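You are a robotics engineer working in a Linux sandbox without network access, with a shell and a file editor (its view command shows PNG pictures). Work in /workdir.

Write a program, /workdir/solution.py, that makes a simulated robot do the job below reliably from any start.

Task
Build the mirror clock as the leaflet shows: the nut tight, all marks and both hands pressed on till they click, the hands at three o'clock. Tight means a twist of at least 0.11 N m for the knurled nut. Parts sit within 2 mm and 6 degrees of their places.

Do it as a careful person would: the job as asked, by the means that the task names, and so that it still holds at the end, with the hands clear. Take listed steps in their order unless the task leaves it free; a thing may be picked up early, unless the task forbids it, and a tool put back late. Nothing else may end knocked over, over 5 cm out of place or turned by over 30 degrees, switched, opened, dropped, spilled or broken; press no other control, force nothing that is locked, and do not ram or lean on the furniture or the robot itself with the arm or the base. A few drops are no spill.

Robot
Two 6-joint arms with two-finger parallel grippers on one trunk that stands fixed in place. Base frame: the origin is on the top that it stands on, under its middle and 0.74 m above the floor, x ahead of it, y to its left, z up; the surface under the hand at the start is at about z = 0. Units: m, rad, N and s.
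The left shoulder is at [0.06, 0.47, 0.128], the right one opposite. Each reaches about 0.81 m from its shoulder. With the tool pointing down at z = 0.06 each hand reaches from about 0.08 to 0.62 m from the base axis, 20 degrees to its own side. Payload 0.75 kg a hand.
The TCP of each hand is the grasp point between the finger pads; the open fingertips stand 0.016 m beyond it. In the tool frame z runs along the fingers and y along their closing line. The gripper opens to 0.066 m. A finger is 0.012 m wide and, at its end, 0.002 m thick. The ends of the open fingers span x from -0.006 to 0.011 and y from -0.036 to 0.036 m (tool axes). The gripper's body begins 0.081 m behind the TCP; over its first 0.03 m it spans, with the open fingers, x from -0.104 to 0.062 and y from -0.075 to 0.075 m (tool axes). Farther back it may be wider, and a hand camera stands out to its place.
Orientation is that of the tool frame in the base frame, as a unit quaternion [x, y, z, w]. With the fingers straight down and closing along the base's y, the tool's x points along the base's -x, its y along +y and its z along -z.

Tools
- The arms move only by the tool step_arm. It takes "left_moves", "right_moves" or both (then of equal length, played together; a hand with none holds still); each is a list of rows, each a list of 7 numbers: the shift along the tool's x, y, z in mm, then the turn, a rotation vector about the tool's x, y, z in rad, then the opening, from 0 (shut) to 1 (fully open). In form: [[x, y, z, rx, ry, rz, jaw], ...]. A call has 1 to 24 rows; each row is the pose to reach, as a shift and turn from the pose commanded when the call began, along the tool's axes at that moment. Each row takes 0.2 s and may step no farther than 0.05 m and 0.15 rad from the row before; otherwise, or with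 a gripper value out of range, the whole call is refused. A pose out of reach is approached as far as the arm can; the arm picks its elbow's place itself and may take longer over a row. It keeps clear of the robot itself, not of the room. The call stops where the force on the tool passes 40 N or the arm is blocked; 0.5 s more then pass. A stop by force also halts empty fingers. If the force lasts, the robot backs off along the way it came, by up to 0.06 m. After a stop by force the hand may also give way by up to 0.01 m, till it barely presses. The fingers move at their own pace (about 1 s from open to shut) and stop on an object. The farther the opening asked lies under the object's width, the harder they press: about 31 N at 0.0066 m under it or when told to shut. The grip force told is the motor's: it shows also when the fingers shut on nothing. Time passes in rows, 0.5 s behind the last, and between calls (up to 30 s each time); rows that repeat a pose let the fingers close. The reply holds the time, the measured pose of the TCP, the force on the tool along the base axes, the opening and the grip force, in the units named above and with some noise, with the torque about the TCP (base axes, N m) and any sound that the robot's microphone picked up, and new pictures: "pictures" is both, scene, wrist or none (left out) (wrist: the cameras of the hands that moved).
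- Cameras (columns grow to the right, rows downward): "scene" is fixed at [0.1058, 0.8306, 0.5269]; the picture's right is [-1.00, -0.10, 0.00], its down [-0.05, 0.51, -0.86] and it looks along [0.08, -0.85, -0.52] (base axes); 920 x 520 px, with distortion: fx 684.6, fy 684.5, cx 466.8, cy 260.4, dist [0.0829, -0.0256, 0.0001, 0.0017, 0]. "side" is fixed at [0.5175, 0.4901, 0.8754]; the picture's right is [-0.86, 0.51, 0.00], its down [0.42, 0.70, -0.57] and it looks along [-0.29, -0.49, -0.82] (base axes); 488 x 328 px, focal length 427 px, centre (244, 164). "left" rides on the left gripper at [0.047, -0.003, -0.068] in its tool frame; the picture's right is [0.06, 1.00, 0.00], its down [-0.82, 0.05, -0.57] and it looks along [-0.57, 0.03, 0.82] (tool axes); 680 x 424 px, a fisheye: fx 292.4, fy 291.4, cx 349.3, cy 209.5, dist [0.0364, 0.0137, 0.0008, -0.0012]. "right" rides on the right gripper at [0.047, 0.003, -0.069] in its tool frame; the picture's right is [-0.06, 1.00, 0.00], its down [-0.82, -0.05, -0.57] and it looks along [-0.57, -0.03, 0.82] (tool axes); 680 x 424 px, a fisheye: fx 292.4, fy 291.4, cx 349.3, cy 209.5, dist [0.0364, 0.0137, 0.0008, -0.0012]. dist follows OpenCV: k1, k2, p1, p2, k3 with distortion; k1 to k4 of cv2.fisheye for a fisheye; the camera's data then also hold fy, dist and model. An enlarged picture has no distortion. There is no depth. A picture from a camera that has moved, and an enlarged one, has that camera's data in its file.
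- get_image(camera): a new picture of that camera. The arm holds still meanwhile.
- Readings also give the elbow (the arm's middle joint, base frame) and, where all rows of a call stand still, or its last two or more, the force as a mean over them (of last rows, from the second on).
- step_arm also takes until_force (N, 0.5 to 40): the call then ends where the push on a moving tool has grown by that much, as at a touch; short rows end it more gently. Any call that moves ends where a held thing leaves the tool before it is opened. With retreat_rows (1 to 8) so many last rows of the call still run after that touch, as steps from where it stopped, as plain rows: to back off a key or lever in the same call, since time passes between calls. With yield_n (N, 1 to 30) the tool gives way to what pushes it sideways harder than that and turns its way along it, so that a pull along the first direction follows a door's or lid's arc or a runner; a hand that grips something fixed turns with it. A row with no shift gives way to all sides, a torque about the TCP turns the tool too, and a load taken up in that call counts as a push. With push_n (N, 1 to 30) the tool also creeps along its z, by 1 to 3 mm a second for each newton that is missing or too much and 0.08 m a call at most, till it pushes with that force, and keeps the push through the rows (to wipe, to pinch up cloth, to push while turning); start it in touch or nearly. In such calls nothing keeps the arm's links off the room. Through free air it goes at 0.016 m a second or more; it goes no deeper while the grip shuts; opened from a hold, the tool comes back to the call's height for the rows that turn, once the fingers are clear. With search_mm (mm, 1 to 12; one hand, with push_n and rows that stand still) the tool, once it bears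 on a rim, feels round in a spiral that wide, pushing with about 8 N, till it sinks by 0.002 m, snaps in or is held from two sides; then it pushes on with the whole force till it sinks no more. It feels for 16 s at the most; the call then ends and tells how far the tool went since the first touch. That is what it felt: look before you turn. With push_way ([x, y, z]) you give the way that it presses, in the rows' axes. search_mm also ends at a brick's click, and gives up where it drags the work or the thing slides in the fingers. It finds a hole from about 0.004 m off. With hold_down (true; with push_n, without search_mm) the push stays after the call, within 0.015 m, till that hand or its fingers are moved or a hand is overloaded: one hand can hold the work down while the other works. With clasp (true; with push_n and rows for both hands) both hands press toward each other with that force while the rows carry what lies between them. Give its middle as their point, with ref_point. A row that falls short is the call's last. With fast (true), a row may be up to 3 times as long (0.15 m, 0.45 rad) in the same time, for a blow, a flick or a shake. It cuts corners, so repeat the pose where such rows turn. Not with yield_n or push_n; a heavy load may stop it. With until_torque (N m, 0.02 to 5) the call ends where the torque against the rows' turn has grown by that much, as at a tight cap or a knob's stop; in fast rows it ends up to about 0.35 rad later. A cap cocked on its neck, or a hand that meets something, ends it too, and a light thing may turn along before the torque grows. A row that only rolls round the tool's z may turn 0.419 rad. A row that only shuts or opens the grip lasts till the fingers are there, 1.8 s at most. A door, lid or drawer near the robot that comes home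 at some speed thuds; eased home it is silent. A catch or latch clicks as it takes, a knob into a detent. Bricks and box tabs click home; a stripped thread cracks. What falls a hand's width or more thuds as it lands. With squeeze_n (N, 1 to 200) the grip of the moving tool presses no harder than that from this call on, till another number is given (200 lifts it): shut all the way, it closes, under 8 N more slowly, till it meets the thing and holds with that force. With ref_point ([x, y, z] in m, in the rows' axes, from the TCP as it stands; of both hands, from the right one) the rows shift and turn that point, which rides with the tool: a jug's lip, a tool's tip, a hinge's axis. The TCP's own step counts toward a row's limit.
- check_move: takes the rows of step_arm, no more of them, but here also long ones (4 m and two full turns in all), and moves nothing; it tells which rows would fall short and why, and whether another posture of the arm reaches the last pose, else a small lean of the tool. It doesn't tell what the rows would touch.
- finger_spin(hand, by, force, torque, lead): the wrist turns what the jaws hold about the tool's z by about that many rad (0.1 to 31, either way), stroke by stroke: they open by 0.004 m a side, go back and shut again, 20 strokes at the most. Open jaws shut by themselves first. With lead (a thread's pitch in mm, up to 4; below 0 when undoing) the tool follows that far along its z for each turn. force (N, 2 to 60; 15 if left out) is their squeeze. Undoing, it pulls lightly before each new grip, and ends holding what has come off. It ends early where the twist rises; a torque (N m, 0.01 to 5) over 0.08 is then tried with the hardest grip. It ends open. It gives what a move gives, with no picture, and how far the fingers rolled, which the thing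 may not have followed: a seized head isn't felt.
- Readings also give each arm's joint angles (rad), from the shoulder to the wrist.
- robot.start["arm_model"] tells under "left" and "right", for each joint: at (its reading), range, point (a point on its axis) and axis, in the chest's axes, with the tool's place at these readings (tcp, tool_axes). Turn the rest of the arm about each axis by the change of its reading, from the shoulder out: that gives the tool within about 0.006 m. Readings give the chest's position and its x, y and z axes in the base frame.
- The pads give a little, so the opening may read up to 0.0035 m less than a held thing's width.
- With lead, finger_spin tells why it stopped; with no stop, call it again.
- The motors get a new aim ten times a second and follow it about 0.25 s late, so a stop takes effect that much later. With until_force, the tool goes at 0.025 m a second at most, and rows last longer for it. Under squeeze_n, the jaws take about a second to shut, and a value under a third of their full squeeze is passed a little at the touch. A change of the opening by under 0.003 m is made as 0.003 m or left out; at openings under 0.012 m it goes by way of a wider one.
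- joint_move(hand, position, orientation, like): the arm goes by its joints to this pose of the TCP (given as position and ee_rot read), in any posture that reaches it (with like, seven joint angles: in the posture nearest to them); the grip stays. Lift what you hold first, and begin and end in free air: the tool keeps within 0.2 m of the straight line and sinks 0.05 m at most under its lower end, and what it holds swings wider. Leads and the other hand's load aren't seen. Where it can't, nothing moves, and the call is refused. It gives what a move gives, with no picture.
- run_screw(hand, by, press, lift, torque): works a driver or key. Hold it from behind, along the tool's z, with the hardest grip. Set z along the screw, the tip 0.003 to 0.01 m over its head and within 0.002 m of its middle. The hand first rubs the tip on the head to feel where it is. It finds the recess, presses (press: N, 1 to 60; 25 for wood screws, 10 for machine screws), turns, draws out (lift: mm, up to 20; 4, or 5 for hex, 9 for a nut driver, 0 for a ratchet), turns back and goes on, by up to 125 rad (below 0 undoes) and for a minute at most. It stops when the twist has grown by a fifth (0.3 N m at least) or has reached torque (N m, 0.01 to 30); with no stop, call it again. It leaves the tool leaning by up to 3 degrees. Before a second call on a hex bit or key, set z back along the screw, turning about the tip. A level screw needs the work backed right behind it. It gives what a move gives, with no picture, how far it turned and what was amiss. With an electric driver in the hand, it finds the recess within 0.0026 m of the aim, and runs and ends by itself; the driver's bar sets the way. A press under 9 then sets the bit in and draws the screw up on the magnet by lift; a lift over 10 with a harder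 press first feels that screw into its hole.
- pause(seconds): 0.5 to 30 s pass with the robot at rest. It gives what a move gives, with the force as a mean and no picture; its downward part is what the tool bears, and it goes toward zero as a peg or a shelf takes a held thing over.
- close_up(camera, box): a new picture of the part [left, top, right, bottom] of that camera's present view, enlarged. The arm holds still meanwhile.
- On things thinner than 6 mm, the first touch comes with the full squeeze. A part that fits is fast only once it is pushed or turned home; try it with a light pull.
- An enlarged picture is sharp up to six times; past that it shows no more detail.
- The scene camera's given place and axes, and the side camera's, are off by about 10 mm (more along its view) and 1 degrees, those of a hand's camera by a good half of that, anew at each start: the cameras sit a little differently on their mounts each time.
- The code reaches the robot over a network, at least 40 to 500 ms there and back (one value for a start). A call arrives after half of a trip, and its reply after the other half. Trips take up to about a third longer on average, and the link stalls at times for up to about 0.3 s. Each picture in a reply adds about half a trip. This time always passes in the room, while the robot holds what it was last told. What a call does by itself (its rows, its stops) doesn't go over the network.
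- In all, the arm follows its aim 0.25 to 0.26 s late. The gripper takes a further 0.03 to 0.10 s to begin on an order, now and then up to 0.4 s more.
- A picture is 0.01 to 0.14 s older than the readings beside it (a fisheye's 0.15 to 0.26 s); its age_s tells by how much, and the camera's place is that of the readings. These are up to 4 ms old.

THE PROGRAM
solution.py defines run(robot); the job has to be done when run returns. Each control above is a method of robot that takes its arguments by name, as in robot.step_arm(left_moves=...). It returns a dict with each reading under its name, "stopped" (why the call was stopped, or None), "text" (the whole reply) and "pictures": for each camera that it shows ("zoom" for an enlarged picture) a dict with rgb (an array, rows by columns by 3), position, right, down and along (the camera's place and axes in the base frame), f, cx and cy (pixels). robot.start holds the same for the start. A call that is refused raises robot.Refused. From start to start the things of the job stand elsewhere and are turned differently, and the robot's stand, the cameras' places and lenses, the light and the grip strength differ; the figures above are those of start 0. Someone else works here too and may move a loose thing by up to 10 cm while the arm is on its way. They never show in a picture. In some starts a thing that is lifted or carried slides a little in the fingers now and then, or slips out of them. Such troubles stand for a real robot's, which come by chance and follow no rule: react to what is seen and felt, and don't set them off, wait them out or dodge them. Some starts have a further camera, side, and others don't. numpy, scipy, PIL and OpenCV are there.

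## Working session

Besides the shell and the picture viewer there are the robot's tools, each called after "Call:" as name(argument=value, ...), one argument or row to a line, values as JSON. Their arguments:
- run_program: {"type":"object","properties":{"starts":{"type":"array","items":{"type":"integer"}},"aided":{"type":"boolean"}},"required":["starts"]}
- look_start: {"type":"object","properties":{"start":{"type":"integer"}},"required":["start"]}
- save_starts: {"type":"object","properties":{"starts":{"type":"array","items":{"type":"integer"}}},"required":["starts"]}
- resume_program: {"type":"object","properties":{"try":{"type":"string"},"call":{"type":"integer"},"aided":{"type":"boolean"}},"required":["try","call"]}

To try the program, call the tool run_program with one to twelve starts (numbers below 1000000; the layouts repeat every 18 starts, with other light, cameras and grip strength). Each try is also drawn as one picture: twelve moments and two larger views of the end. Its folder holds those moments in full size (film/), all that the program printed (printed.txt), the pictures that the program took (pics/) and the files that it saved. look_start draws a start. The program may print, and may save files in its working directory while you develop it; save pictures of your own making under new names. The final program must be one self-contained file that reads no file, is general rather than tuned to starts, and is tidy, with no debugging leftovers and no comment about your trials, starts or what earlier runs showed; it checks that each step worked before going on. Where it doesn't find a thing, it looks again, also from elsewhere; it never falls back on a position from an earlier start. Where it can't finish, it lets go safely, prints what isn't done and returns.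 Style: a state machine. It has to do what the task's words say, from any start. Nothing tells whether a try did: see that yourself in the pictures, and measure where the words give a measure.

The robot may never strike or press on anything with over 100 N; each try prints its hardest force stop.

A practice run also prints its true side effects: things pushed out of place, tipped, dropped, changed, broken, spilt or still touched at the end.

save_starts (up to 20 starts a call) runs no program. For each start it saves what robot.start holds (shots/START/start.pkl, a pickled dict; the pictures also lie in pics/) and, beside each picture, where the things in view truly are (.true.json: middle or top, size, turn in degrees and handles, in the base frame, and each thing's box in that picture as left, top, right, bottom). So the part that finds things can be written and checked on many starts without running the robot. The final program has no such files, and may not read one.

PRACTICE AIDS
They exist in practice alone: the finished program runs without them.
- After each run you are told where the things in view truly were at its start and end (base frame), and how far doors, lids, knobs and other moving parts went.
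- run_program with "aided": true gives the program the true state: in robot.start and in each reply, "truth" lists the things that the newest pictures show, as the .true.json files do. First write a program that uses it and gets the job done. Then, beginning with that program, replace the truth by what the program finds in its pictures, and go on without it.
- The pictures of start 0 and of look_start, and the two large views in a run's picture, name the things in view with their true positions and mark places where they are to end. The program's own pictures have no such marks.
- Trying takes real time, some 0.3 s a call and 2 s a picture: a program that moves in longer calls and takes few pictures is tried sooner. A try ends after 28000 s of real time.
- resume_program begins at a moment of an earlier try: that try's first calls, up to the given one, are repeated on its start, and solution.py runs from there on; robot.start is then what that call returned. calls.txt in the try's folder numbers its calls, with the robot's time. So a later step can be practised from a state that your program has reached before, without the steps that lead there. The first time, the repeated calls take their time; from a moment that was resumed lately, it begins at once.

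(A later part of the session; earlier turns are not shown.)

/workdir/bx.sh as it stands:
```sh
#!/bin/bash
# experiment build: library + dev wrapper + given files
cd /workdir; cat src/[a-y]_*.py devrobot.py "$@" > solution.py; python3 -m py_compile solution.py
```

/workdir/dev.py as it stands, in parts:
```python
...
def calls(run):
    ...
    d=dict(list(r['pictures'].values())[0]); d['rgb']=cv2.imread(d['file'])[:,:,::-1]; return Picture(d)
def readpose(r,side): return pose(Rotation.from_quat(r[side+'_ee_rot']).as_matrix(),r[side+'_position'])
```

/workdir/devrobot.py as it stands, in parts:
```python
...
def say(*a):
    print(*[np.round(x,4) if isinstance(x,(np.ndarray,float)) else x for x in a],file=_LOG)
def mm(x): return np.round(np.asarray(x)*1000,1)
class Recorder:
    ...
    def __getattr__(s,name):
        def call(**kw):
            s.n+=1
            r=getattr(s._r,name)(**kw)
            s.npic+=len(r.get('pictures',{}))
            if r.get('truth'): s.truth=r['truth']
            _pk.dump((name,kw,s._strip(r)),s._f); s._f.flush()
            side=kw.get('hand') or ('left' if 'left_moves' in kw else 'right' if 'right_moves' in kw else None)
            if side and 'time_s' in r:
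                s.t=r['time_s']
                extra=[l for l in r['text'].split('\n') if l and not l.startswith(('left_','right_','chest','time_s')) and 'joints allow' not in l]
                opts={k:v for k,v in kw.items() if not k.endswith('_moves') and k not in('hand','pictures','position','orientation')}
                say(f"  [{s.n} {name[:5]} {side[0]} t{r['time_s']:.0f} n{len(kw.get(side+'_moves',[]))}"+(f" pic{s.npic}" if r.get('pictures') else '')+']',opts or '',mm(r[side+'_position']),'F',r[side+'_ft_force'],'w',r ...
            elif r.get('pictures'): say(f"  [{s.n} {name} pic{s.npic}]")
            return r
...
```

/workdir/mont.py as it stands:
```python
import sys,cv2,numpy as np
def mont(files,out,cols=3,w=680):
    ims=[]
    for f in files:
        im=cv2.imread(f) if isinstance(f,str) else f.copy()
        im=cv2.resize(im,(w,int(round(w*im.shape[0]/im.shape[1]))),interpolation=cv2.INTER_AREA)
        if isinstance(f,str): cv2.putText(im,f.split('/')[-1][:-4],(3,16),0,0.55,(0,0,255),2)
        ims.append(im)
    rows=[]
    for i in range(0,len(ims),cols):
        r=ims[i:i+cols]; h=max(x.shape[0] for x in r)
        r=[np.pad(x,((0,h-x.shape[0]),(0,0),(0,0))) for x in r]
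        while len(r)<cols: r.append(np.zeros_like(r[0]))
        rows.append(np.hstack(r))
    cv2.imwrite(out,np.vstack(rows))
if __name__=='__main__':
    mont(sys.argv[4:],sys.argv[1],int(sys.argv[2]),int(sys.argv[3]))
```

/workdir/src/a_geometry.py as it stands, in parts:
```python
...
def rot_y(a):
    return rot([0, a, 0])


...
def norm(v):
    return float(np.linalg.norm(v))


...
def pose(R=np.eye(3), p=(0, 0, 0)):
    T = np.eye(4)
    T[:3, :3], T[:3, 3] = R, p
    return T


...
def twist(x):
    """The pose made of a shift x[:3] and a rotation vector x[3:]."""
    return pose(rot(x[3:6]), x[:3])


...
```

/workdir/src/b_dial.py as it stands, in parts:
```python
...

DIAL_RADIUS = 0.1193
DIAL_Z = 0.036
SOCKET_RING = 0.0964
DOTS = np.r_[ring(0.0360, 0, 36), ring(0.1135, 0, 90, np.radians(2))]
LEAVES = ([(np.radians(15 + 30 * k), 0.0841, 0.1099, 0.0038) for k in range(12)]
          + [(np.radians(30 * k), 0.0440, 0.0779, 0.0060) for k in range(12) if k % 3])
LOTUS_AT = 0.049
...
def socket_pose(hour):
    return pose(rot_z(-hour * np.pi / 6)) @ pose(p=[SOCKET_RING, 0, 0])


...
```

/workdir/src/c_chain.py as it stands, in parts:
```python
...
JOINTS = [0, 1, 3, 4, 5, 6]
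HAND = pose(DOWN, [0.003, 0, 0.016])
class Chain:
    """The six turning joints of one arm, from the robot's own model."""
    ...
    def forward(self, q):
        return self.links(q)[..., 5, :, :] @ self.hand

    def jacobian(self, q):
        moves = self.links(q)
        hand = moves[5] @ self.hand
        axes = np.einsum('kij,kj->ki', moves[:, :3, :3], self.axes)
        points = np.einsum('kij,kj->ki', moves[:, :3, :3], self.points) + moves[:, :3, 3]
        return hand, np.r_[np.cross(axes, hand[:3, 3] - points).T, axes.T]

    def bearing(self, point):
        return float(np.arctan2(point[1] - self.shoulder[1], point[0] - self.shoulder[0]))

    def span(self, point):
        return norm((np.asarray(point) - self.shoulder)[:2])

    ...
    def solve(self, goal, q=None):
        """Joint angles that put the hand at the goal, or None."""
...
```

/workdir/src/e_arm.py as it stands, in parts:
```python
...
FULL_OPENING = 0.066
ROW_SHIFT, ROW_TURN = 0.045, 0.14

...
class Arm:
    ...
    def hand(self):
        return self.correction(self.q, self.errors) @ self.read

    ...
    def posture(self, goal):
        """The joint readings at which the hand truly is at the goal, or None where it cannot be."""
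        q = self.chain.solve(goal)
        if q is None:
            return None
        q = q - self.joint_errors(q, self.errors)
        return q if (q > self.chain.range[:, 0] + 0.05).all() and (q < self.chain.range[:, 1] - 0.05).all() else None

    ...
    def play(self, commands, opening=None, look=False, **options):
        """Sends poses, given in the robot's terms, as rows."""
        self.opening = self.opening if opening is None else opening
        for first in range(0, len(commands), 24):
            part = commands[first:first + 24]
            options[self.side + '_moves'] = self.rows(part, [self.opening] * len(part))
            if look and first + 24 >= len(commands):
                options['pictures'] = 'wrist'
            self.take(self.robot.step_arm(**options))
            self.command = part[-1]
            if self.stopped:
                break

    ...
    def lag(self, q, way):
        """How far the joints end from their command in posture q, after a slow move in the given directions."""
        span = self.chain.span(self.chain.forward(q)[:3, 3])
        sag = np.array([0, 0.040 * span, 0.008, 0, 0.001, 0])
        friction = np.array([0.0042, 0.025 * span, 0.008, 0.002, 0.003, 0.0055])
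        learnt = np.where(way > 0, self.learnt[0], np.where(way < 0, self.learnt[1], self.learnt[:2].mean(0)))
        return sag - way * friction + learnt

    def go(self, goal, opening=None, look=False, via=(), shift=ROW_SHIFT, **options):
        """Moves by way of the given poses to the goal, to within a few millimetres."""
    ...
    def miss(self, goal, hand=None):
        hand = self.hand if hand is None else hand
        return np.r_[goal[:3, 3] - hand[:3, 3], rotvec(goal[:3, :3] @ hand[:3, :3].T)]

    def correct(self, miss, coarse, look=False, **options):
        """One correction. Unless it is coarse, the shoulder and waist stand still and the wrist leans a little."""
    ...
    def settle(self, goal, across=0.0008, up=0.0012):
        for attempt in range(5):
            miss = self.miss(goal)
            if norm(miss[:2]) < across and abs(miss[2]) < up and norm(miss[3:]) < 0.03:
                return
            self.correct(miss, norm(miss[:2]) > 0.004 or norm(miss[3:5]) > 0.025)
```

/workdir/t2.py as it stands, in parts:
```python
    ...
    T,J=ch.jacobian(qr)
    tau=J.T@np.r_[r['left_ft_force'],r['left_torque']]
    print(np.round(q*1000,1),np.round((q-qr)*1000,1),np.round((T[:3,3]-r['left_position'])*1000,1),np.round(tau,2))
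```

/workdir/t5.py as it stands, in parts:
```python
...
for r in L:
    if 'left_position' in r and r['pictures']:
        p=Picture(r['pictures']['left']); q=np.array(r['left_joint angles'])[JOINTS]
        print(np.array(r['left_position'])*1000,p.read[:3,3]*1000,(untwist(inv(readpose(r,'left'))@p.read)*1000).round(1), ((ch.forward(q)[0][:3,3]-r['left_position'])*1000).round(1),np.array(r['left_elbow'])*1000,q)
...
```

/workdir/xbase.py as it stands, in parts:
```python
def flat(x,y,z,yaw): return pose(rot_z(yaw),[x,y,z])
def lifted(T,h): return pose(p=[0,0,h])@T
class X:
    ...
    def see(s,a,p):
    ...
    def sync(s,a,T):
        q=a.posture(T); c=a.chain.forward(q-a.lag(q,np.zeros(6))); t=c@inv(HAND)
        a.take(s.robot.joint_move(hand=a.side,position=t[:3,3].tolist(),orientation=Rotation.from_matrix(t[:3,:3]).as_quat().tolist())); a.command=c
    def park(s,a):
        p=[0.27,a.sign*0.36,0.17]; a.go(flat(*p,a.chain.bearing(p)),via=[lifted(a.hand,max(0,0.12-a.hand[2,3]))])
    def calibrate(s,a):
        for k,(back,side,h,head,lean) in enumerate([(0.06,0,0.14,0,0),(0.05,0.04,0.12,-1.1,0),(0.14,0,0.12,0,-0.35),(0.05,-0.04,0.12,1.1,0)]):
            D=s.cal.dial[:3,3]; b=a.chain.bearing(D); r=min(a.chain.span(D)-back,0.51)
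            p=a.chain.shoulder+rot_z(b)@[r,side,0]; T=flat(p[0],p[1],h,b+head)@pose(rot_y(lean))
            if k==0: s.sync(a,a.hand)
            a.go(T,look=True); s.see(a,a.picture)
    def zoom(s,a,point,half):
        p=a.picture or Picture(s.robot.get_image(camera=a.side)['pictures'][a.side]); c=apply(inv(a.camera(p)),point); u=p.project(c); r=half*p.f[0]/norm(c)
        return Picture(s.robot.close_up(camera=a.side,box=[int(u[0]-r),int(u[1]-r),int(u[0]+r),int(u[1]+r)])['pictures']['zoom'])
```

View /workdir/my/m.jpg

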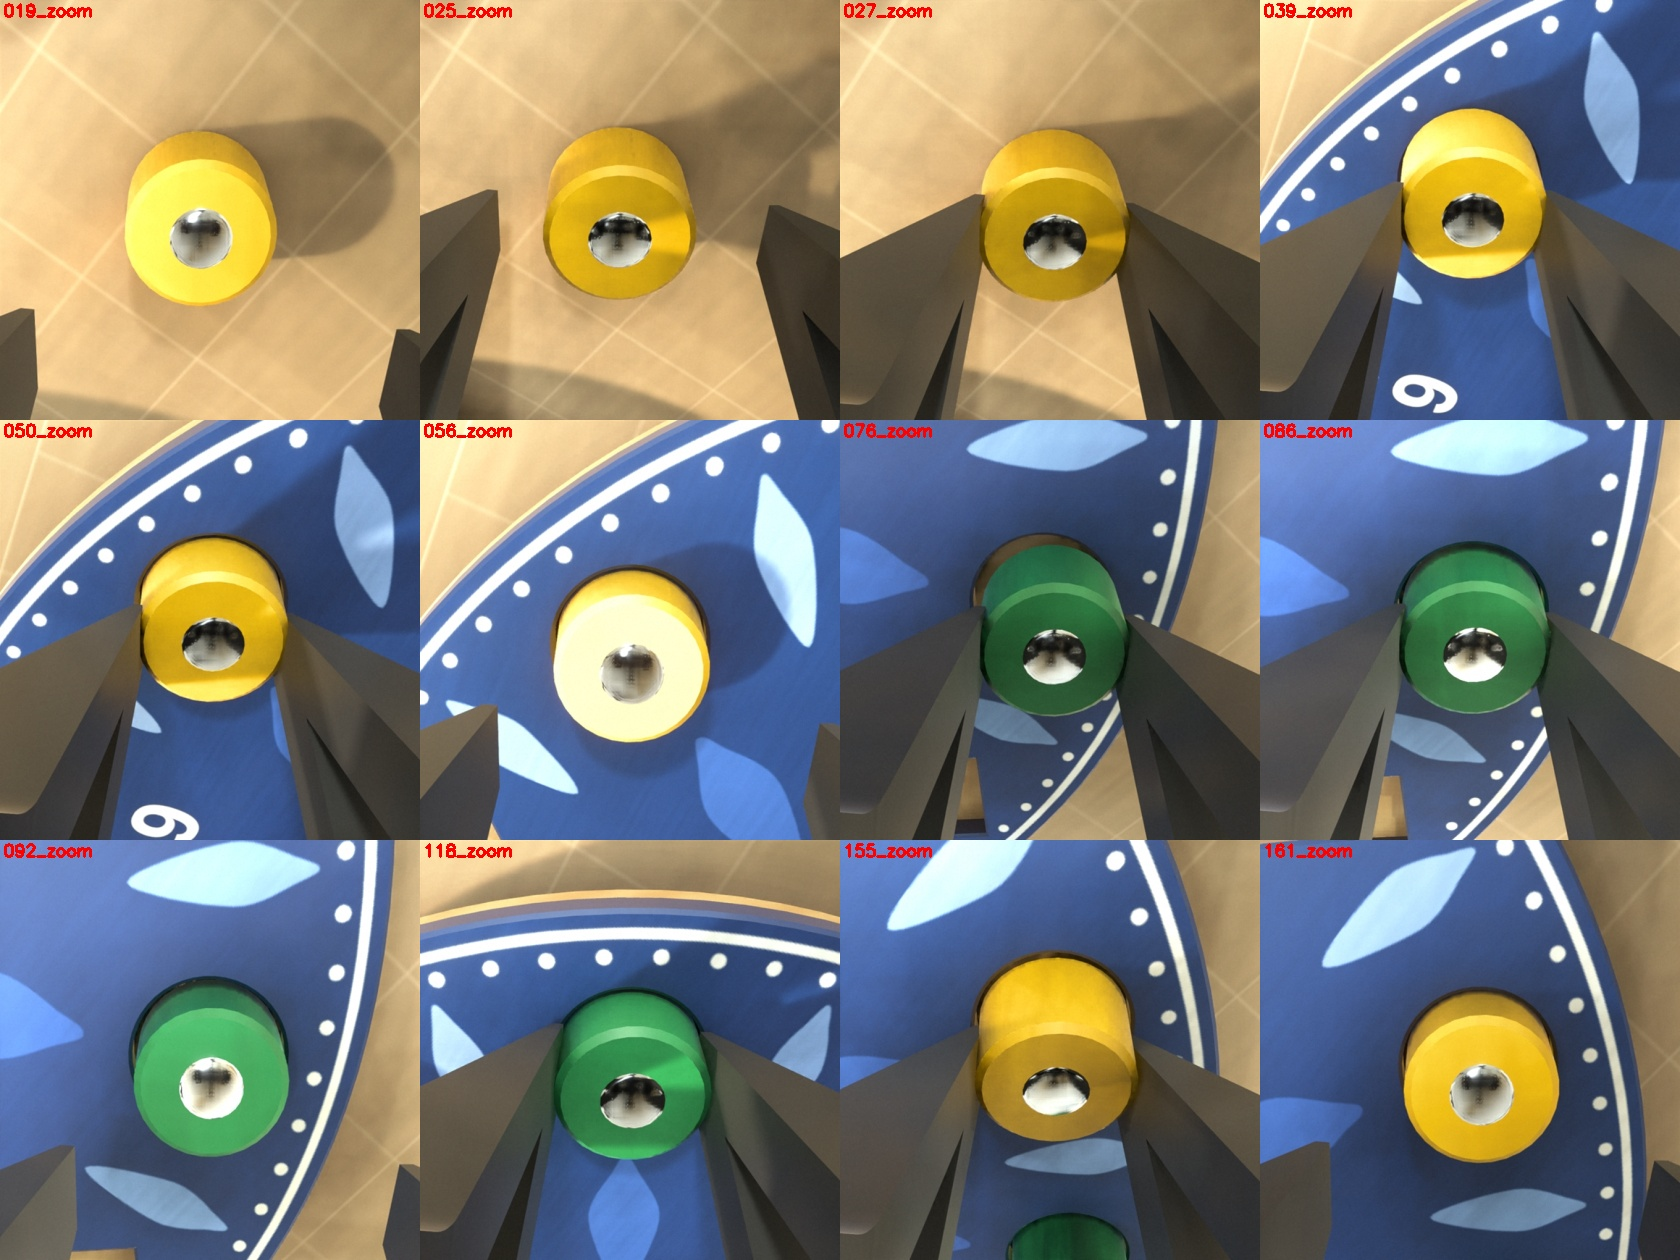

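```bash
cd /workdir && sed -i 's/DIAL_RADIUS = 0.1193/DIAL_RADIUS = 0.120/; s/SOCKET_RING = 0.0964/SOCKET_RING = 0.097/; s/ring(0.0360, 0, 36), ring(0.1135,/ring(0.0362, 0, 36), ring(0.1142,/; s/0.0841, 0.1099, 0.0038/0.0846, 0.1106, 0.0038/; s/0.0440, 0.0779, 0.0060/0.0443, 0.0784, 0.0060/' src/b_dial.py && cat > t12.py <<'EOF'
from dev import *
for run,last in(('008_start0',95),('007_start0',99),('006_start5',99)):
    C=calls(run); st=C[0][2]; ch=Chain(st,'left'); cmd=None; R=[]
    for i,(n,kw,r) in enumerate(C[:last]):
        if n=='joint_move' and kw['hand']=='left': cmd=pose(Rotation.from_quat(kw['orientation']).as_matrix(),kw['position'])
        if n=='step_arm' and 'left_moves' in kw and cmd is not None:
            cmd=cmd@twist(np.array(kw['left_moves'][-1][:6])*[.001,.001,.001,1,1,1])
            q=np.array(r['left_joint angles'])[JOINTS]; qc=ch.solve(cmd@HAND,q); H,J=ch.jacobian(q)
            F=np.array(r['left_ft_force']); M=np.array(r['left_torque'])+np.cross(np.array(r['left_position'])-H[:3,3],F)
            R.append([q-qc,J.T@np.r_[F,M],np.full(6,ch.span(H[:3,3]))])
    R=np.array(R); o=[]
    for j in range(6):
        A=np.c_[R[:,1,j],np.ones(len(R))]
        if j==1: A=np.c_[A,R[:,2,j]-0.4]
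        c=np.linalg.lstsq(A,R[:,0,j]*1000,rcond=None)[0]; o.append(f'j{j} {c.round(1)} sd{np.std(R[:,0,j]*1000-A@c):.1f} tau{R[:,1,j].std():.2f}')
    print(run,len(R),' | '.join(o))
EOF
python3 t12.py
```

```text
008_start0 66 j0 [ 4.1 -0.2] sd2.7 tau0.28 | j1 [ 2.7 10.6 51.1] sd6.9 tau2.22 | j2 [2.  9.1] sd6.0 tau2.40 | j3 [-1.2 -1.3] sd3.3 tau0.14 | j4 [-0.3  1.1] sd5.2 tau1.19 | j5 [53.4  0.5] sd4.6 tau0.08
007_start0 44 j0 [5.8 0.3] sd3.3 tau0.26 | j1 [-0.7 17.5 48.5] sd9.1 tau0.74 | j2 [2.6 8.5] sd3.8 tau2.34 | j3 [10.  -0.1] sd1.7 tau0.24 | j4 [-1.   0.7] sd3.2 tau1.56 | j5 [31.4  0.4] sd2.9 tau0.11
006_start5 8 j0 [11.8 -0.6] sd2.7 tau0.42 | j1 [   8.9 -295.5 3020. ] sd4.7 tau1.62 | j2 [-0.  8.] sd3.4 tau1.88 | j3 [ 4.  -0.3] sd2.0 tau0.26 | j4 [2.  0.2] sd3.9 tau1.29 | j5 [58.4 -0.2] sd1.9 tau0.10
```

```bash
cd /workdir && cat >> src/e_arm.py <<'EOF'

    def bear(self, goal, force, rows=3, **options):
        """Keeps the hand over the goal, at the height it has, and bears down with about that force."""
        q = self.posture(pose(goal[:3, :3], [*goal[:2, 3], self.hand[2, 3]]))
        give = -force * self.chain.jacobian(q)[1][2] / STIFFNESS
        aim = q + give - self.lag(q, np.sign(give) * (np.abs(give) > 0.001))
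        now = self.chain.solve(self.command, self.q)
        self.play(list(self.chain.forward(np.linspace(now, aim, rows + 1)[1:])), **options)
EOF
sed -i 's/^ROW_SHIFT, ROW_TURN = 0.045, 0.14/ROW_SHIFT, ROW_TURN = 0.045, 0.14\nSTIFFNESS = np.array([100, 265, 227, 20, 37, 20])  # of the joints, N m per rad/' src/e_arm.py
cat > e4.py <<'EOF'
@guarded
def run(robot):
    T0=robot.start['truth']; x=X(robot)
    x.park(x.L); x.calibrate(x.R); x.park(x.R); x.calibrate(x.L); x.park(x.L)
    for a,hours in ((x.L,(7,11,8,10)),(x.R,(5,1,4,2))):
        for t in T0:
            if 'mark' in t['name'] or t['centre'][1]*a.sign<0: continue
            c=np.array(t['centre']); say('=====',t)
            for head,lean in ((0,0),(1.5,0),(-1.2,-0.5)):
                G=flat(*c,a.chain.bearing(c)+head)@pose(rot_y(lean))@pose(p=[-0.012,0,0.05])
                a.go(G,opening=0.066,via=[lifted(a.hand,max(0,0.11-a.hand[2,3]))],look=True); x.zoom(a,c,0.05 if 'hand' in t['name'] else 0.035)
        c=x.cal.dial[:3,3]+[0,0,0.02]; say('spindle')
        for head,lean in ((0,-0.5),(0.8,-0.2)):
            G=flat(*c,a.chain.bearing(c)+head)@pose(rot_y(lean))@pose(p=[-0.03,0,0.045])
            a.go(G,via=[lifted(a.hand,max(0,0.13-a.hand[2,3]))],look=True); x.see(a,a.picture); x.zoom(a,c,0.03)
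        marks=[t for t in T0 if 'round' in t['name'] and t['centre'][1]*a.sign>0.08 and t['tilt']==0]
        for k,(t,hour) in enumerate(zip(marks,hours)):
            say('=====',t,hour)
            c=np.array(t['centre']); yaw=a.chain.bearing(c); G=flat(*c,yaw)
            a.go(lifted(G,0.008),opening=0.04,via=[lifted(a.hand,max(0,0.1-a.hand[2,3])),lifted(G,0.09),lifted(G,0.03)],squeeze_n=200); a.settle(lifted(G,0.001),0.0015)
            a.play([a.command],opening=0)
            S=x.cal.dial@socket_pose(hour); p=S[:3,3]; H=flat(*p,a.chain.bearing(p))
            a.go(lifted(H,0.02),via=[lifted(G,0.08),lifted(H,0.07),lifted(H,0.03)],look=True); x.see(a,a.picture)
            S=x.cal.dial@socket_pose(hour); p=S[:3,3]; H=flat(*p,a.chain.bearing(p))
            a.settle(lifted(H,0.012),0.0008); a.correct(a.miss(lifted(H,0.007)),False); say('hand-socket',mm(a.miss(H)))
            for f in ((2,) if k==1 else (2,5,8,11,14,17)):
                a.bear(H,f); say('f',f,'hand-socket',mm(-a.miss(H)))
                if -a.miss(H)[2]<0.005: break
            a.bear(H,0); a.play([a.command],opening=0.032,look=True); x.zoom(a,p,0.025)
            say('pull test')
            a.play([a.command],opening=0,squeeze_n=2); a.go(lifted(H,0.025),shift=0.005,look=True); x.zoom(a,p,0.025)
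            say([u for u in robot.truth if norm(np.array(u['centre'])-p)<0.035],'socket',mm(S[:3,3]))
            if a.width>0.015:
                a.settle(lifted(H,0.012),0.0008); a.correct(a.miss(lifted(H,0.007)),False); a.play([a.command],opening=0.032); a.go(lifted(H,0.025))
                a.play([a.command],opening=0.011,squeeze_n=200); a.settle(lifted(H,0.016),0.0008);a.correct(a.miss(lifted(H,0.013)),False)
                for f in (2,5,8,11,14,17,20):
                    a.bear(H,f); say('f',f,'hand-socket',mm(-a.miss(H)))
                a.go(lifted(H,0.03),look=True); x.zoom(a,p,0.025)
        x.park(a)
EOF
./bx.sh xbase.py e4.py
```

```text
(no output)
```

Call:
run_program(
  starts=[0,12],
  aided=true,
)

```text
start 0: the program ran to its end; ended at 308 s after 209 calls; force stops 0; side effects: none; picture: runs/009_start0/film.png
truly, at the start (base frame, m): centre rosette middle [0.378, 0.243, 0.013], turned -49.0 degrees; yellow round mark middle [0.259, -0.241, 0.016], turned -152.0 degrees; green round mark middle [0.287, -0.365, 0.011], turned -179.0 degrees; red diamond mark middle [0.32, -0.182, 0.016], turned -39.0 degrees; green round mark middle [0.157, -0.161, 0.011], turned -91.0 degrees; yellow round mark middle [0.165, -0.278, 0.012], turned -74.0 degrees; red diamond mark middle [0.215, -0.24, 0.016], turned 12.0 degrees; yellow round mark middle [0.272, 0.162, 0.016], turned 29.0 degrees; green round mark middle [0.27, 0.22, 0.016], turned 46.0 degrees; red diamond mark middle [0.158, 0.359, 0.008], turned -61.0 degrees; green round mark middle [0.117, 0.213, 0.008], turned 60.0 degrees; yellow round mark middle [0.218, 0.183, 0.016], turned 1.0 degrees; red diamond mark middle [0.115, 0.106, 0.008], turned -130.0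 degrees; knurled nut middle [0.374, -0.329, 0.013], turned 102.0 degrees; hour hand middle [0.372, 0.149, 0.013], turned 147.0 degrees; minute hand middle [0.399, -0.248, 0.015], turned 155.0 degrees
truly, at the end (base frame, m): centre rosette middle [0.378, 0.243, 0.013], turned -49.0 degrees; yellow round mark middle [0.221, -0.057, 0.042], turned -144.0 degrees; green round mark middle [0.287, -0.365, 0.011], turned -179.0 degrees; red diamond mark middle [0.32, -0.182, 0.016], turned -39.0 degrees; green round mark middle [0.157, -0.161, 0.011], turned -91.0 degrees; yellow round mark middle [0.165, -0.278, 0.012], turned -74.0 degrees; red diamond mark middle [0.215, -0.24, 0.016], turned 12.0 degrees; yellow round mark middle [0.222, 0.042, 0.039], turned 10.0 degrees; green round mark middle [0.39, 0.041, 0.039], turned 46.0 degrees; red diamond mark middle [0.158, 0.359, 0.008], turned -61.0 degrees; green round mark middle [0.258, 0.077, 0.039], turned 81.0 degrees; yellow round mark middle [0.355, 0.077, 0.039], turned 2.0 degrees; red diamond mark middle [0.115, 0.106, 0.008], turned -130.0 degrees; knurled nut middle [0.374, -0.329, 0.012], turned 102.0 degrees; hour hand middle [0.372, 0.149, 0.013], turned 147.0 degrees; minute hand middle [0.399, -0.248, 0.014], turned 155.0 degrees

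start 12: the program ran to its end; ended at 439 s after 327 calls; force stops 0; side effects: none; picture: runs/009_start12/film.png
truly, at the start (base frame, m): centre rosette middle [0.289, 0.242, 0.013], turned -156.0 degrees; yellow round mark middle [0.197, -0.231, 0.016], turned -20.0 degrees; green round mark middle [0.204, -0.302, 0.016], turned 37.0 degrees; red diamond mark middle [0.22, -0.182, 0.016], turned -39.0 degrees; green round mark middle [0.135, -0.162, 0.016], turned -161.0 degrees; yellow round mark middle [0.127, -0.332, 0.016], turned -167.0 degrees; red diamond mark middle [0.078, -0.273, 0.016], turned -139.0 degrees; yellow round mark middle [0.172, 0.162, 0.016], turned 29.0 degrees; green round mark middle [0.17, 0.22, 0.016], turned 46.0 degrees; red diamond mark middle [0.17, 0.28, 0.016], turned 63.0 degrees; green round mark middle [0.15, 0.329, 0.016], turned 48.0 degrees; yellow round mark middle [0.091, 0.235, 0.016], turned -153.0 degrees; red diamond mark middle [0.104, 0.169, 0.016], turned -18.0 degrees; knurled nut middle [0.245, -0.347, 0.013], turned -174.0 degrees; hour hand middle [0.292, 0.159, 0.013], turned 175.0 degrees; minute hand middle [0.294, -0.207, 0.015], turned 41.0 degrees
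truly, at the end (base frame, m): centre rosette middle [0.289, 0.242, 0.013], turned -156.0 degrees; yellow round mark middle [0.124, -0.06, 0.039], turned 1.0 degrees; green round mark middle [0.292, -0.059, 0.039], turned 51.0 degrees; red diamond mark middle [0.22, -0.182, 0.016], turned -39.0 degrees; green round mark middle [0.16, -0.095, 0.039], turned -172.0 degrees; yellow round mark middle [0.257, -0.095, 0.039], turned -174.0 degrees; red diamond mark middle [0.078, -0.273, 0.016], turned -139.0 degrees; yellow round mark middle [0.124, 0.037, 0.039], turned 24.0 degrees; green round mark middle [0.291, 0.038, 0.039], turned 52.0 degrees; red diamond mark middle [0.17, 0.28, 0.016], turned 63.0 degrees; green round mark middle [0.159, 0.073, 0.039], turned 24.0 degrees; yellow round mark middle [0.256, 0.074, 0.039], turned -140.0 degrees; red diamond mark middle [0.104, 0.169, 0.016], turned -18.0 degrees; knurled nut middle [0.245, -0.347, 0.012], turned -174.0 degrees; hour hand middle [0.292, 0.159, 0.013], turned 175.0 degrees; minute hand middle [0.294, -0.207, 0.014], turned 41.0 degrees
```

```bash
cd /workdir && for s in 0 12; do echo START $s; sed -n '/round mark/,$p' runs/009_start$s/log.txt | grep -E "^f |heard|=====|socket|Error|squeeze_n': 2}|pull|stopped" | cut -c1-200 | sed "s/'size'.*'foot/ foot/"; done
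```

```text
START 0
===== {'name': 'yellow round mark', 'centre': [0.272, 0.162, 0.016],  foot_top_z': [0.008, 0.024]} 7
hand-socket [-0.1  0.5 -7.6 36.  19.6  2.9]
f 2 hand-socket [-1.   1.5  5.4 -2.6 -4.5 -3.8]
f 5 hand-socket [-1.   1.5  5.3  0.2 -4.  -2.2]
f 8 hand-socket [-0.9  1.5  5.   3.  -3.6 -2.1]
  [40 step_ l t81 n3]  [222.1  36.1  56.2] F [-1.7, 3.6, 14.3] w 0.0205 30.5  ['heard: snap']
f 11 hand-socket [-0.7  1.2  3.8  4.2 -1.9 -2.1]
pull test
  [44 step_ l t86 n1] {'squeeze_n': 2} [223.   34.7  56.2] F [-0.7, 2.4, 0.6] w 0.0214 3.8  
[{'name': 'yellow round mark', 'centre': [0.224, 0.044, 0.053],  foot_top_z': [0.044, 0.062]}] socket [219.8  38.9  36.2]
f 2 hand-socket [-0.3  2.1 11.4  5.5 -0.5  1.3]
f 5 hand-socket [-0.3  2.  11.3  5.5 -0.5  1.3]
f 8 hand-socket [-0.3  1.9 11.3  4.3 -2.1  1.2]
f 11 hand-socket [-0.3  1.9 11.3  4.3 -2.1  1.2]
f 14 hand-socket [-0.3  1.9 11.2  1.5 -2.5  1.2]
f 17 hand-socket [-0.3  2.  11.2  4.3 -2.1  1.3]
f 20 hand-socket [-0.3  1.9 11.2  4.3 -2.1 -1.6]
===== {'name': 'green round mark', 'centre': [0.27, 0.22, 0.016],  foot_top_z': [0.008, 0.024]} 11
hand-socket [-0.2  1.3 -8.1 29.8 27.9  3. ]
f 2 hand-socket [-0.7 -0.2  8.6 -0.7 -2.6 -0.6]
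pull test
  [76 step_ l t128 n1] {'squeeze_n': 2} [392.3  34.4  64.4] F [3.9, -4.6, 3.1] w 0.0173 1.7  
[{'name': 'green round mark', 'centre': [0.391, 0.04, 0.039],  foot_top_z': [0.031, 0.047]}] socket [387.2  39.2  36.2]
===== {'name': 'green round mark', 'centre': [0.117, 0.213, 0.008],  foot_top_z': [0.0, 0.016]} 8
hand-socket [ 0.   0.9 -7.4 35.3  7.7 -0.7]
f 2 hand-socket [-0.6  1.3  5.3 -4.7 -1.4 -5.9]
f 5 hand-socket [-0.2  1.2  4.8  0.8 -0.4 -3. ]
pull test
  [93 step_ l t152 n1] {'squeeze_n': 2} [258.7  70.6  59.3] F [-3.6, 6.7, 0.4] w 0.0214 3.9  
[{'name': 'green round mark', 'centre': [0.259, 0.078, 0.056],  foot_top_z': [0.047, 0.065]}] socket [254.8  74.8  36.2]
f 2 hand-socket [-1.   1.2 12.2 -3.1 -3.   0.3]
f 5 hand-socket [-0.9  1.3 12.2  1.4 -3.5  0.3]
f 8 hand-socket [-0.8  1.2 12.1  2.5 -1.8  2. ]
f 11 hand-socket [-0.6  0.9 11.9  3.6 -0.2  2.1]
  [107 step_ l t168 n3]  [258.   71.5  63.7] F [0.4, -3.8, 19.3] w 0.0113 0.5  ['heard: snap']
f 14 hand-socket [-0.5  0.8 11.3  3.6 -0.1 -0.7]
f 17 hand-socket [-0.4  0.9 11.3  4.2 -2.8 -2.4]
f 20 hand-socket [-0.4  0.9 11.2  4.2 -2.8 -2.4]
===== {'name': 'yellow round mark', 'centre': [0.218, 0.183, 0.016],  foot_top_z': [0.008, 0.024]} 10
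hand-socket [ -1.2   1.5 -10.3  11.4  13.8   2.1]
f 2 hand-socket [-0.1 -0.5  8.7 -0.3 -1.7 -0.1]
f 5 hand-socket [ 0.3 -1.2  7.7 -4.  -4.2 -2.1]
f 8 hand-socket [ 0.6 -2.3  6.4 -8.6 -8.6 -2.3]
f 11 hand-socket [ 0.7 -2.4  5.2 -5.9 -7.7 -2.3]
f 14 hand-socket [ 0.7 -2.4  5.1 -5.9 -7.7 -2.3]
f 17 hand-socket [ 0.3 -2.   2.4 -5.1 -5.8 -2.5]
pull test
  [130 step_ l t197 n1] {'squeeze_n': 2} [356.5  71.1  54.1] F [2.8, -2.5, 0.2] w 0.0214 3.8  
[{'name': 'yellow round mark', 'centre': [0.354, 0.077, 0.057],  foot_top_z': [0.047, 0.068]}] socket [350.8  75.2  36.3]
f 2 hand-socket [-1.9  1.6 12.2  7.   3.4  0.3]
f 5 hand-socket [-1.4  1.1 11.3  6.1  1.6  0.1]
f 8 hand-socket [-1.4  1.1 11.2  6.1  1.6  0.1]
f 11 hand-socket [-1.4  1.1 11.2  5.1 -0.1  0.1]
f 14 hand-socket [-1.3  1.1 11.1  3.3  0.8  0. ]
f 17 hand-socket [-1.4  1.1 11.1  3.3  0.8  0. ]
f 20 hand-socket [-1.2  1.1 11.   4.2 -1.8 -1.8]
===== {'name': 'knurled nut', 'centre': [0.374, -0.329, 0.013],  foot_top_z': [0.008, 0.017]}
===== {'name': 'minute hand', 'centre': [0.399, -0.248, 0.015],  foot_top_z': [0.008, 0.021]}
===== {'name': 'yellow round mark', 'centre': [0.259, -0.241, 0.016],  foot_top_z': [0.008, 0.024]} 5
hand-socket [ -0.5  -1.6  -8.5 -11.1  -7.    1.7]
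f 2 hand-socket [0.4 1.6 8.4 9.1 3.  2.6]
f 5 hand-socket [ 0.2  1.2  8.2  5.4 -2.3  5.3]
f 8 hand-socket [ 0.1  1.3  8.   9.3 -4.3  5.3]
f 11 hand-socket [-0.1  0.8  7.9  6.5 -3.8  7. ]
f 14 hand-socket [-0.3 -0.1  7.3  2.6 -1.9  0.9]
f 17 hand-socket [-0.6 -0.9  5.2 -3.  -0.9  1. ]
pull test
  [187 step_ r t282 n1] {'squeeze_n': 2} [219.1 -49.5  57.6] F [-1.8, -1.8, 0.4] w 0.0214 4.2  
[{'name': 'yellow round mark', 'centre': [0.223, -0.056, 0.061],  foot_top_z': [0.047, 0.075]}] socket [218.1 -58.   36.2]
f 2 hand-socket [ 1.7 -4.6 15.6 -4.7 -2.4 -8.1]
f 5 hand-socket [ 1.6 -3.6 15.6 -3.1 -1.1 -5.2]
f 8 hand-socket [ 1.5 -3.1 15.6 -1.5  0.2 -2.4]
f 11 hand-socket [ 1.6 -4.1 15.5 -5.9 -0.7 -0.9]
f 14 hand-socket [ 1.4 -4.4 15.3 -8.7 -0.1 -0.9]
f 17 hand-socket [  1.6  -4.8  15.2 -10.4  -1.4  -0.9]
f 20 hand-socket [ 1.5 -4.6 14.9 -9.9  1.5 -0.9]
START 12
===== {'name': 'yellow round mark', 'centre': [0.172, 0.162, 0.016],  foot_top_z': [0.008, 0.024]} 7
hand-socket [-0.1  1.1 -8.5 39.1 -6.7  1.8]
f 2 hand-socket [-0.1 -0.1  7.6 -6.3  1.2 -2.1]
f 5 hand-socket [-0.1 -0.1  7.6 -4.9 -0.1 -3.3]
f 8 hand-socket [-0.9  0.3  4.8 -0.8  1.7 -3.5]
pull test
  [44 step_ l t83 n1] {'squeeze_n': 2} [123.2  35.7  60.1] F [-0.7, 5.0, 0.7] w 0.0213 3.9  
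[{'name': 'yellow round mark', 'centre': [0.125, 0.039, 0.056],  foot_top_z': [0.047, 0.064]}] socket [124.6  37.5  36.2]
f 2 hand-socket [-0.2  1.9 11.7 -2.  -3.  -0. ]
f 5 hand-socket [-0.2  1.8 11.6  3.7 -2.8 -1.3]
f 8 hand-socket [ 0.   1.2 11.4  2.4 -4.2 -1.3]
f 11 hand-socket [ 0.1  1.  11.3  2.4 -4.2 -1.3]
  [61 step_ l t102 n3]  [124.   37.3  64.5] F [-0.4, 3.4, 18.4] w 0.0112 0.1  ['heard: snap']
f 14 hand-socket [ 0.1  1.4 10.6  5.2 -4.  -1.3]
f 17 hand-socket [ 0.2  1.3 10.6  2.4 -4.2 -1.4]
f 20 hand-socket [ 0.2  1.2 10.6  1.2 -8.5 -4.3]
===== {'name': 'green round mark', 'centre': [0.17, 0.22, 0.016],  foot_top_z': [0.008, 0.024]} 11
hand-socket [-0.3  1.  -8.2 14.2  4.8 -2.7]
f 2 hand-socket [-0.9  1.6  3.4  4.4  2.8 -1.7]
pull test
  [78 step_ l t124 n1] {'squeeze_n': 2} [293.4  36.1  57.7] F [-0.9, 2.7, 0.0] w 0.0216 3.8  
[{'name': 'green round mark', 'centre': [0.292, 0.039, 0.059],  foot_top_z': [0.05, 0.067]}] socket [292.3  37.8  36.2]
f 2 hand-socket [-1.2  1.7 10.4  0.8  0.3 -8.3]
f 5 hand-socket [-1.3  1.7 10.3  5.6  4.2 -5.2]
f 8 hand-socket [-1.2  1.7 10.3  6.3  1.5 -8. ]
f 11 hand-socket [-1.2  1.8 10.2  8.   0.4 -5.2]
f 14 hand-socket [-1.2  1.7 10.2  5.2 -0.2 -5.3]
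f 17 hand-socket [-1.1  1.7 10.1  5.8 -3.  -5.3]
f 20 hand-socket [-1.   1.6 10.2  5.8 -3.  -5.3]
===== {'name': 'green round mark', 'centre': [0.15, 0.329, 0.016],  foot_top_z': [0.008, 0.024]} 8
hand-socket [ 0.6 -0.2 -7.1 28.3 -1.8 -0.9]
f 2 hand-socket [-0.7  0.9  7.  -4.2  2.8 -2.6]
f 5 hand-socket [-0.7  0.8  6.9  0.1  1.8 -4.2]
f 8 hand-socket [-0.5  0.7  6.8  0.1  1.7 -4.1]
f 11 hand-socket [-0.5  1.   5.8 -0.8 -2.5 -7. ]
f 14 hand-socket [-0.5  0.7  3.3 -0.9 -2.4 -7.4]
pull test
  [118 step_ l t172 n1] {'squeeze_n': 2} [159.2  70.8  57.1] F [0.6, -3.3, 1.6] w 0.0213 3.8  
[{'name': 'green round mark', 'centre': [0.159, 0.075, 0.059],  foot_top_z': [0.051, 0.067]}] socket [159.9  73.4  36.2]
f 2 hand-socket [-0.8  1.4 11.7 -2.1 -4.5 -6.3]
f 5 hand-socket [-0.9  1.4 11.6  2.  -2.7 -6.2]
f 8 hand-socket [-0.8  1.2 11.5  2.  -2.7 -6.2]
f 11 hand-socket [-0.7  0.9 11.4  2.  -2.7 -6.2]
f 14 hand-socket [-0.5  0.9 11.4  4.8 -2.4 -6.1]
  [139 step_ l t195 n3]  [158.6  72.7  64.2] F [0.1, -1.4, 28.2] w 0.0112 0.1  ['heard: snap']
f 17 hand-socket [-0.5  1.1 10.6  5.1 -5.2 -6.2]
f 20 hand-socket [-0.5  1.  10.6  5.1 -5.2 -6.2]
===== {'name': 'yellow round mark', 'centre': [0.091, 0.235, 0.016],  foot_top_z': [0.008, 0.024]} 10
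hand-socket [ 0.3 -0.5 -7.4  1.7  0.1  4.7]
f 2 hand-socket [-1.   1.9  4.9  3.7  1.2 -4.9]
pull test
  [155 step_ l t216 n1] {'squeeze_n': 2} [257.4  71.6  57.8] F [-2.8, 6.1, -0.2] w 0.0213 4.2  
[{'name': 'yellow round mark', 'centre': [0.256, 0.075, 0.055],  foot_top_z': [0.046, 0.065]}] socket [256.8  73.1  36.2]
f 2 hand-socket [-1.1  2.6 10.7  9.3  2.  -1.2]
f 5 hand-socket [-1.2  2.6 10.6  9.3  2.  -1.3]
f 8 hand-socket [-1.1  2.6 10.5  8.2  0.4 -1.3]
f 11 hand-socket [-1.   2.6 10.5  8.2  0.3 -1.3]
f 14 hand-socket [-1.   2.6 10.5  8.2  0.3 -1.3]
f 17 hand-socket [-1.   2.5 10.4  8.2  0.3 -1.3]
f 20 hand-socket [-0.9  2.5 10.4  8.2  0.3 -1.3]
===== {'name': 'knurled nut', 'centre': [0.245, -0.347, 0.013],  foot_top_z': [0.008, 0.017]}
===== {'name': 'minute hand', 'centre': [0.294, -0.207, 0.015],  foot_top_z': [0.008, 0.021]}
===== {'name': 'yellow round mark', 'centre': [0.197, -0.231, 0.016],  foot_top_z': [0.008, 0.024]} 5
hand-socket [ -0.   -0.2  -7.3 -37.9   3.2  -0.3]
f 2 hand-socket [ 0.  -1.4  4.5 -2.8  3.7  2.7]
pull test
  [207 step_ r t292 n1] {'squeeze_n': 2} [123.4 -59.3  55.7] F [-1.7, -5.7, 0.3] w 0.0213 3.7  
[{'name': 'yellow round mark', 'centre': [0.125, -0.058, 0.058],  foot_top_z': [0.05, 0.066]}] socket [124.6 -59.   36.2]
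f 2 hand-socket [-0.  -2.1 11.5 -1.4  2.  -0.5]
f 5 hand-socket [ 0.1 -1.8 11.3 -0.1  0.5  1. ]
f 8 hand-socket [ 0.1 -1.7 11.3 -0.1  0.5  1. ]
f 11 hand-socket [ 0.  -1.7 11.  -1.6 -0.9  3.8]
f 14 hand-socket [ 0.1 -1.6 10.9 -1.8 -3.7  5. ]
f 17 hand-socket [ 0.1 -1.6 10.8 -1.8 -3.7  5. ]
  [223 step_ r t310 n3]  [123.5 -58.3  61.7] F [1.1, 4.9, 25.9] w 0.0112 0.1  ['heard: snap']
f 20 hand-socket [-0.  -1.9 10.3 -1.8 -3.7  6.6]
===== {'name': 'green round mark', 'centre': [0.204, -0.302, 0.016],  foot_top_z': [0.008, 0.024]} 1
hand-socket [ 0.7 -0.4 -7.2 -6.5 -5.9 -6.2]
f 2 hand-socket [-0.5 -0.8  6.4 -1.  -1.1  1.7]
pull test
  [239 step_ r t332 n1] {'squeeze_n': 2} [293.1 -56.   58.1] F [0.5, 1.6, 0.7] w 0.0213 4.1  
[{'name': 'green round mark', 'centre': [0.292, -0.059, 0.053],  foot_top_z': [0.043, 0.063]}] socket [292.3 -59.1  36.3]
f 2 hand-socket [-1.5 -1.8 10.9 -2.   0.6  1.4]
f 5 hand-socket [-1.5 -1.8 10.8 -7.6  1.9  1.4]
f 8 hand-socket [-1.4 -1.8 10.8 -7.6  1.9  1.3]
f 11 hand-socket [-1.4 -1.7 10.7 -4.8  1.2  1.4]
f 14 hand-socket [-1.4 -1.7 10.7 -4.8  1.2  1.4]
f 17 hand-socket [-1.4 -1.7 10.7 -4.8  1.2  1.4]
f 20 hand-socket [-1.3 -1.7 10.5 -1.  -1.2  1.5]
===== {'name': 'green round mark', 'centre': [0.135, -0.162, 0.016],  foot_top_z': [0.008, 0.024]} 4
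hand-socket [  0.3   1.5  -6.1 -11.9   0.9  -1.8]
f 2 hand-socket [ 0.1 -2.   3.7  1.8 -1.1  3.4]
pull test
  [274 step_ r t374 n1] {'squeeze_n': 2} [159.8 -93.9  55.4] F [0.0, 3.0, 2.0] w 0.0213 3.7  
[{'name': 'green round mark', 'centre': [0.161, -0.094, 0.059],  foot_top_z': [0.051, 0.067]}] socket [160.  -94.5  36.3]
f 2 hand-socket [-0.5 -1.6 11.9  3.4 -0.1  0.2]
f 5 hand-socket [-0.4 -1.5 11.8  1.8 -1.4  1.3]
f 8 hand-socket [-0.2 -1.3 11.6 -2.6 -2.3  1.3]
  [288 step_ r t390 n3]  [159.1 -93.   62.1] F [0.1, -1.7, 13.9] w 0.0112 0.5  ['heard: snap']
f 11 hand-socket [-0.1 -1.  10.7  1.8 -1.4  2.9]
f 14 hand-socket [-0.1 -1.  10.7  0.3 -2.6  1.4]
f 17 hand-socket [-0.1 -1.  10.7  0.3 -2.6  1.4]
f 20 hand-socket [-0.  -1.1 10.7 -1.3 -3.9  3. ]
===== {'name': 'yellow round mark', 'centre': [0.127, -0.332, 0.016],  foot_top_z': [0.008, 0.024]} 2
hand-socket [ -0.3  -0.6  -7.8 -37.   22.    1.1]
f 2 hand-socket [ 0.4 -0.4  6.4  2.  -3.8  0. ]
f 5 hand-socket [ 0.7  0.2  5.2  3.  -5.4 -2.6]
f 8 hand-socket [ 0.4 -0.3  1.6 -1.8 -1.4 -2.5]
pull test
  [307 step_ r t415 n1] {'squeeze_n': 2} [258.4 -90.9  53.4] F [-0.4, -1.3, -0.8] w 0.0213 2.7  
[{'name': 'yellow round mark', 'centre': [0.257, -0.095, 0.062],  foot_top_z': [0.051, 0.073]}] socket [257.1 -94.3  36.3]
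f 2 hand-socket [-0.1 -1.5 10.7  3.6 -2.8  1.5]
f 5 hand-socket [-0.2 -1.6 10.7  2.5 -1.1  1.5]
f 8 hand-socket [-0.2 -1.5 10.8 -0.2 -0.4  1.5]
f 11 hand-socket [-0.1 -1.4 10.8 -1.3  1.2  1.5]
f 14 hand-socket [-0.1 -1.4 10.8 -1.9 -1.6  1.5]
f 17 hand-socket [-0.1 -1.4 10.8 -1.9 -1.6  1.5]
f 20 hand-socket [-0.1 -1.5 10.7 -4.7 -0.9  1.4]
```

```bash
cd /workdir && sed -n '/\[37 step/,/\[62 /p' runs/009_start0/log.txt | cut -c1-170; python3 - <<'EOF'
from dev import *
C=calls('009_start0')
Z=[(i,r['pictures']['zoom']['file']) for i,(n,k,r) in enumerate(C) if n=='close_up']
print([(i,f[-12:-9]) for i,f in Z])
mont([f for i,f in Z if i<30 or 145<i<172][:16],'my/m.jpg',4,420)
EOF
```

```text
  [37 step_ l t77 n3]  [221.8  36.5  57.8] F [-2.5, 6.7, 3.8] w 0.0205 30.6  
f 2 hand-socket [-1.   1.5  5.4 -2.6 -4.5 -3.8]
  [38 step_ l t78 n3]  [221.8  36.5  57.7] F [-2.5, 4.0, 8.8] w 0.0205 31.4  
f 5 hand-socket [-1.   1.5  5.3  0.2 -4.  -2.2]
  [39 step_ l t79 n3]  [221.9  36.4  57.4] F [-3.3, 6.4, 13.1] w 0.0205 30.5  
f 8 hand-socket [-0.9  1.5  5.   3.  -3.6 -2.1]
  [40 step_ l t81 n3]  [222.1  36.1  56.2] F [-1.7, 3.6, 14.3] w 0.0205 30.5  ['heard: snap']
f 11 hand-socket [-0.7  1.2  3.8  4.2 -1.9 -2.1]
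  [41 step_ l t82 n3]  [222.1  36.   56.4] F [-2.6, 5.9, 1.0] w 0.0205 31.2  
  [42 step_ l t83 n1 pic26]  [223.2  33.8  56.2] F [0.5, -0.1, 0.4] w 0.0324 0.1  
  [43 close_up pic27]
pull test
  [44 step_ l t86 n1] {'squeeze_n': 2} [223.   34.7  56.2] F [-0.7, 2.4, 0.6] w 0.0214 3.8  
  [45 step_ l t88 n7 pic28]  [223.7  37.   70.7] F [0.9, -1.8, -8.3] w 0.0214 3.8  
  [46 close_up pic29]
[{'name': 'yellow round mark', 'centre': [0.224, 0.044, 0.053], 'size': [0.022, 0.022, 0.016], 'yaw': 10.0, 'tilt': 4, 'foot_top_z': [0.044, 0.062]}] socket [219.8  38.9 
  [47 step_ l t89 n2]  [221.7  34.7  65. ] F [0.9, -4.9, -0.4] w 0.0214 4.1  
  [48 step_ l t90 n2]  [222.5  35.6  64.6] F [-4.9, 10.4, -2.8] w 0.0214 3.5  
  [49 step_ l t91 n2]  [222.   35.3  57.9] F [1.9, -7.5, 2.7] w 0.0214 3.3  
  [50 step_ l t92 n1]  [222.3  35.   56.7] F [2.3, -6.3, 0.2] w 0.0322 0.1  
  [51 step_ l t93 n1]  [222.1  36.2  72.4] F [1.3, -0.9, -4.9] w 0.0322 0.1  
  [52 step_ l t94 n1] {'squeeze_n': 200} [222.5  36.4  73.4] F [0.3, 0.3, -5.6] w 0.0113 0.1  
  [53 step_ l t95 n2]  [222.9  34.4  68.1] F [1.2, -3.0, -0.3] w 0.0113 0.1  
  [54 step_ l t96 n2]  [222.6  34.8  65.4] F [2.1, -5.0, 2.0] w 0.0113 0.0  
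  [55 step_ l t98 n3]  [222.5  36.9  63.8] F [-2.1, 7.6, 3.7] w 0.0113 0.2  
f 2 hand-socket [-0.3  2.1 11.4  5.5 -0.5  1.3]
  [56 step_ l t99 n3]  [222.5  36.8  63.7] F [2.0, -2.0, 10.9] w 0.0113 0.1  
f 5 hand-socket [-0.3  2.  11.3  5.5 -0.5  1.3]
  [57 step_ l t100 n3]  [222.5  36.8  63.7] F [0.7, -1.4, 14.2] w 0.0113 0.0  
f 8 hand-socket [-0.3  1.9 11.3  4.3 -2.1  1.2]
  [58 step_ l t101 n3]  [222.5  36.8  63.7] F [1.3, -3.6, 17.1] w 0.0113 0.1  
f 11 hand-socket [-0.3  1.9 11.3  4.3 -2.1  1.2]
  [59 step_ l t103 n3]  [222.5  36.8  63.6] F [0.1, -1.6, 20.1] w 0.0113 0.0  
f 14 hand-socket [-0.3  1.9 11.2  1.5 -2.5  1.2]
  [60 step_ l t104 n3]  [222.5  36.8  63.6] F [-2.4, 6.2, 19.9] w 0.0113 0.1  
f 17 hand-socket [-0.3  2.  11.2  4.3 -2.1  1.3]
  [61 step_ l t105 n3]  [222.5  36.8  63.6] F [-1.8, 3.9, 21.0] w 0.0113 0.0  
f 20 hand-socket [-0.3  1.9 11.2  4.3 -2.1 -1.6]
  [62 step_ l t106 n3 pic30]  [222.7  36.3  77.4] F [-1.0, -1.0, -5.6] w 0.0113 0.0  
[(15, '021'), (17, '023'), (19, '026'), (21, '028'), (23, '031'), (25, '034'), (27, '036'), (29, '039'), (43, '056'), (46, '060'), (63, '080'), (75, '094'), (78, '098'), (92, '114'), (95, '118'), (111, '136'), (129, '156'), (132, '159'), (150, '179'), (153, '183'), (155, '185'), (157, '187'), (159, '190'), (161, '192'), (163, '194'), (165, '197'), (167, '199'), (186, '220'), (189, '223'), (208, '243')]
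```

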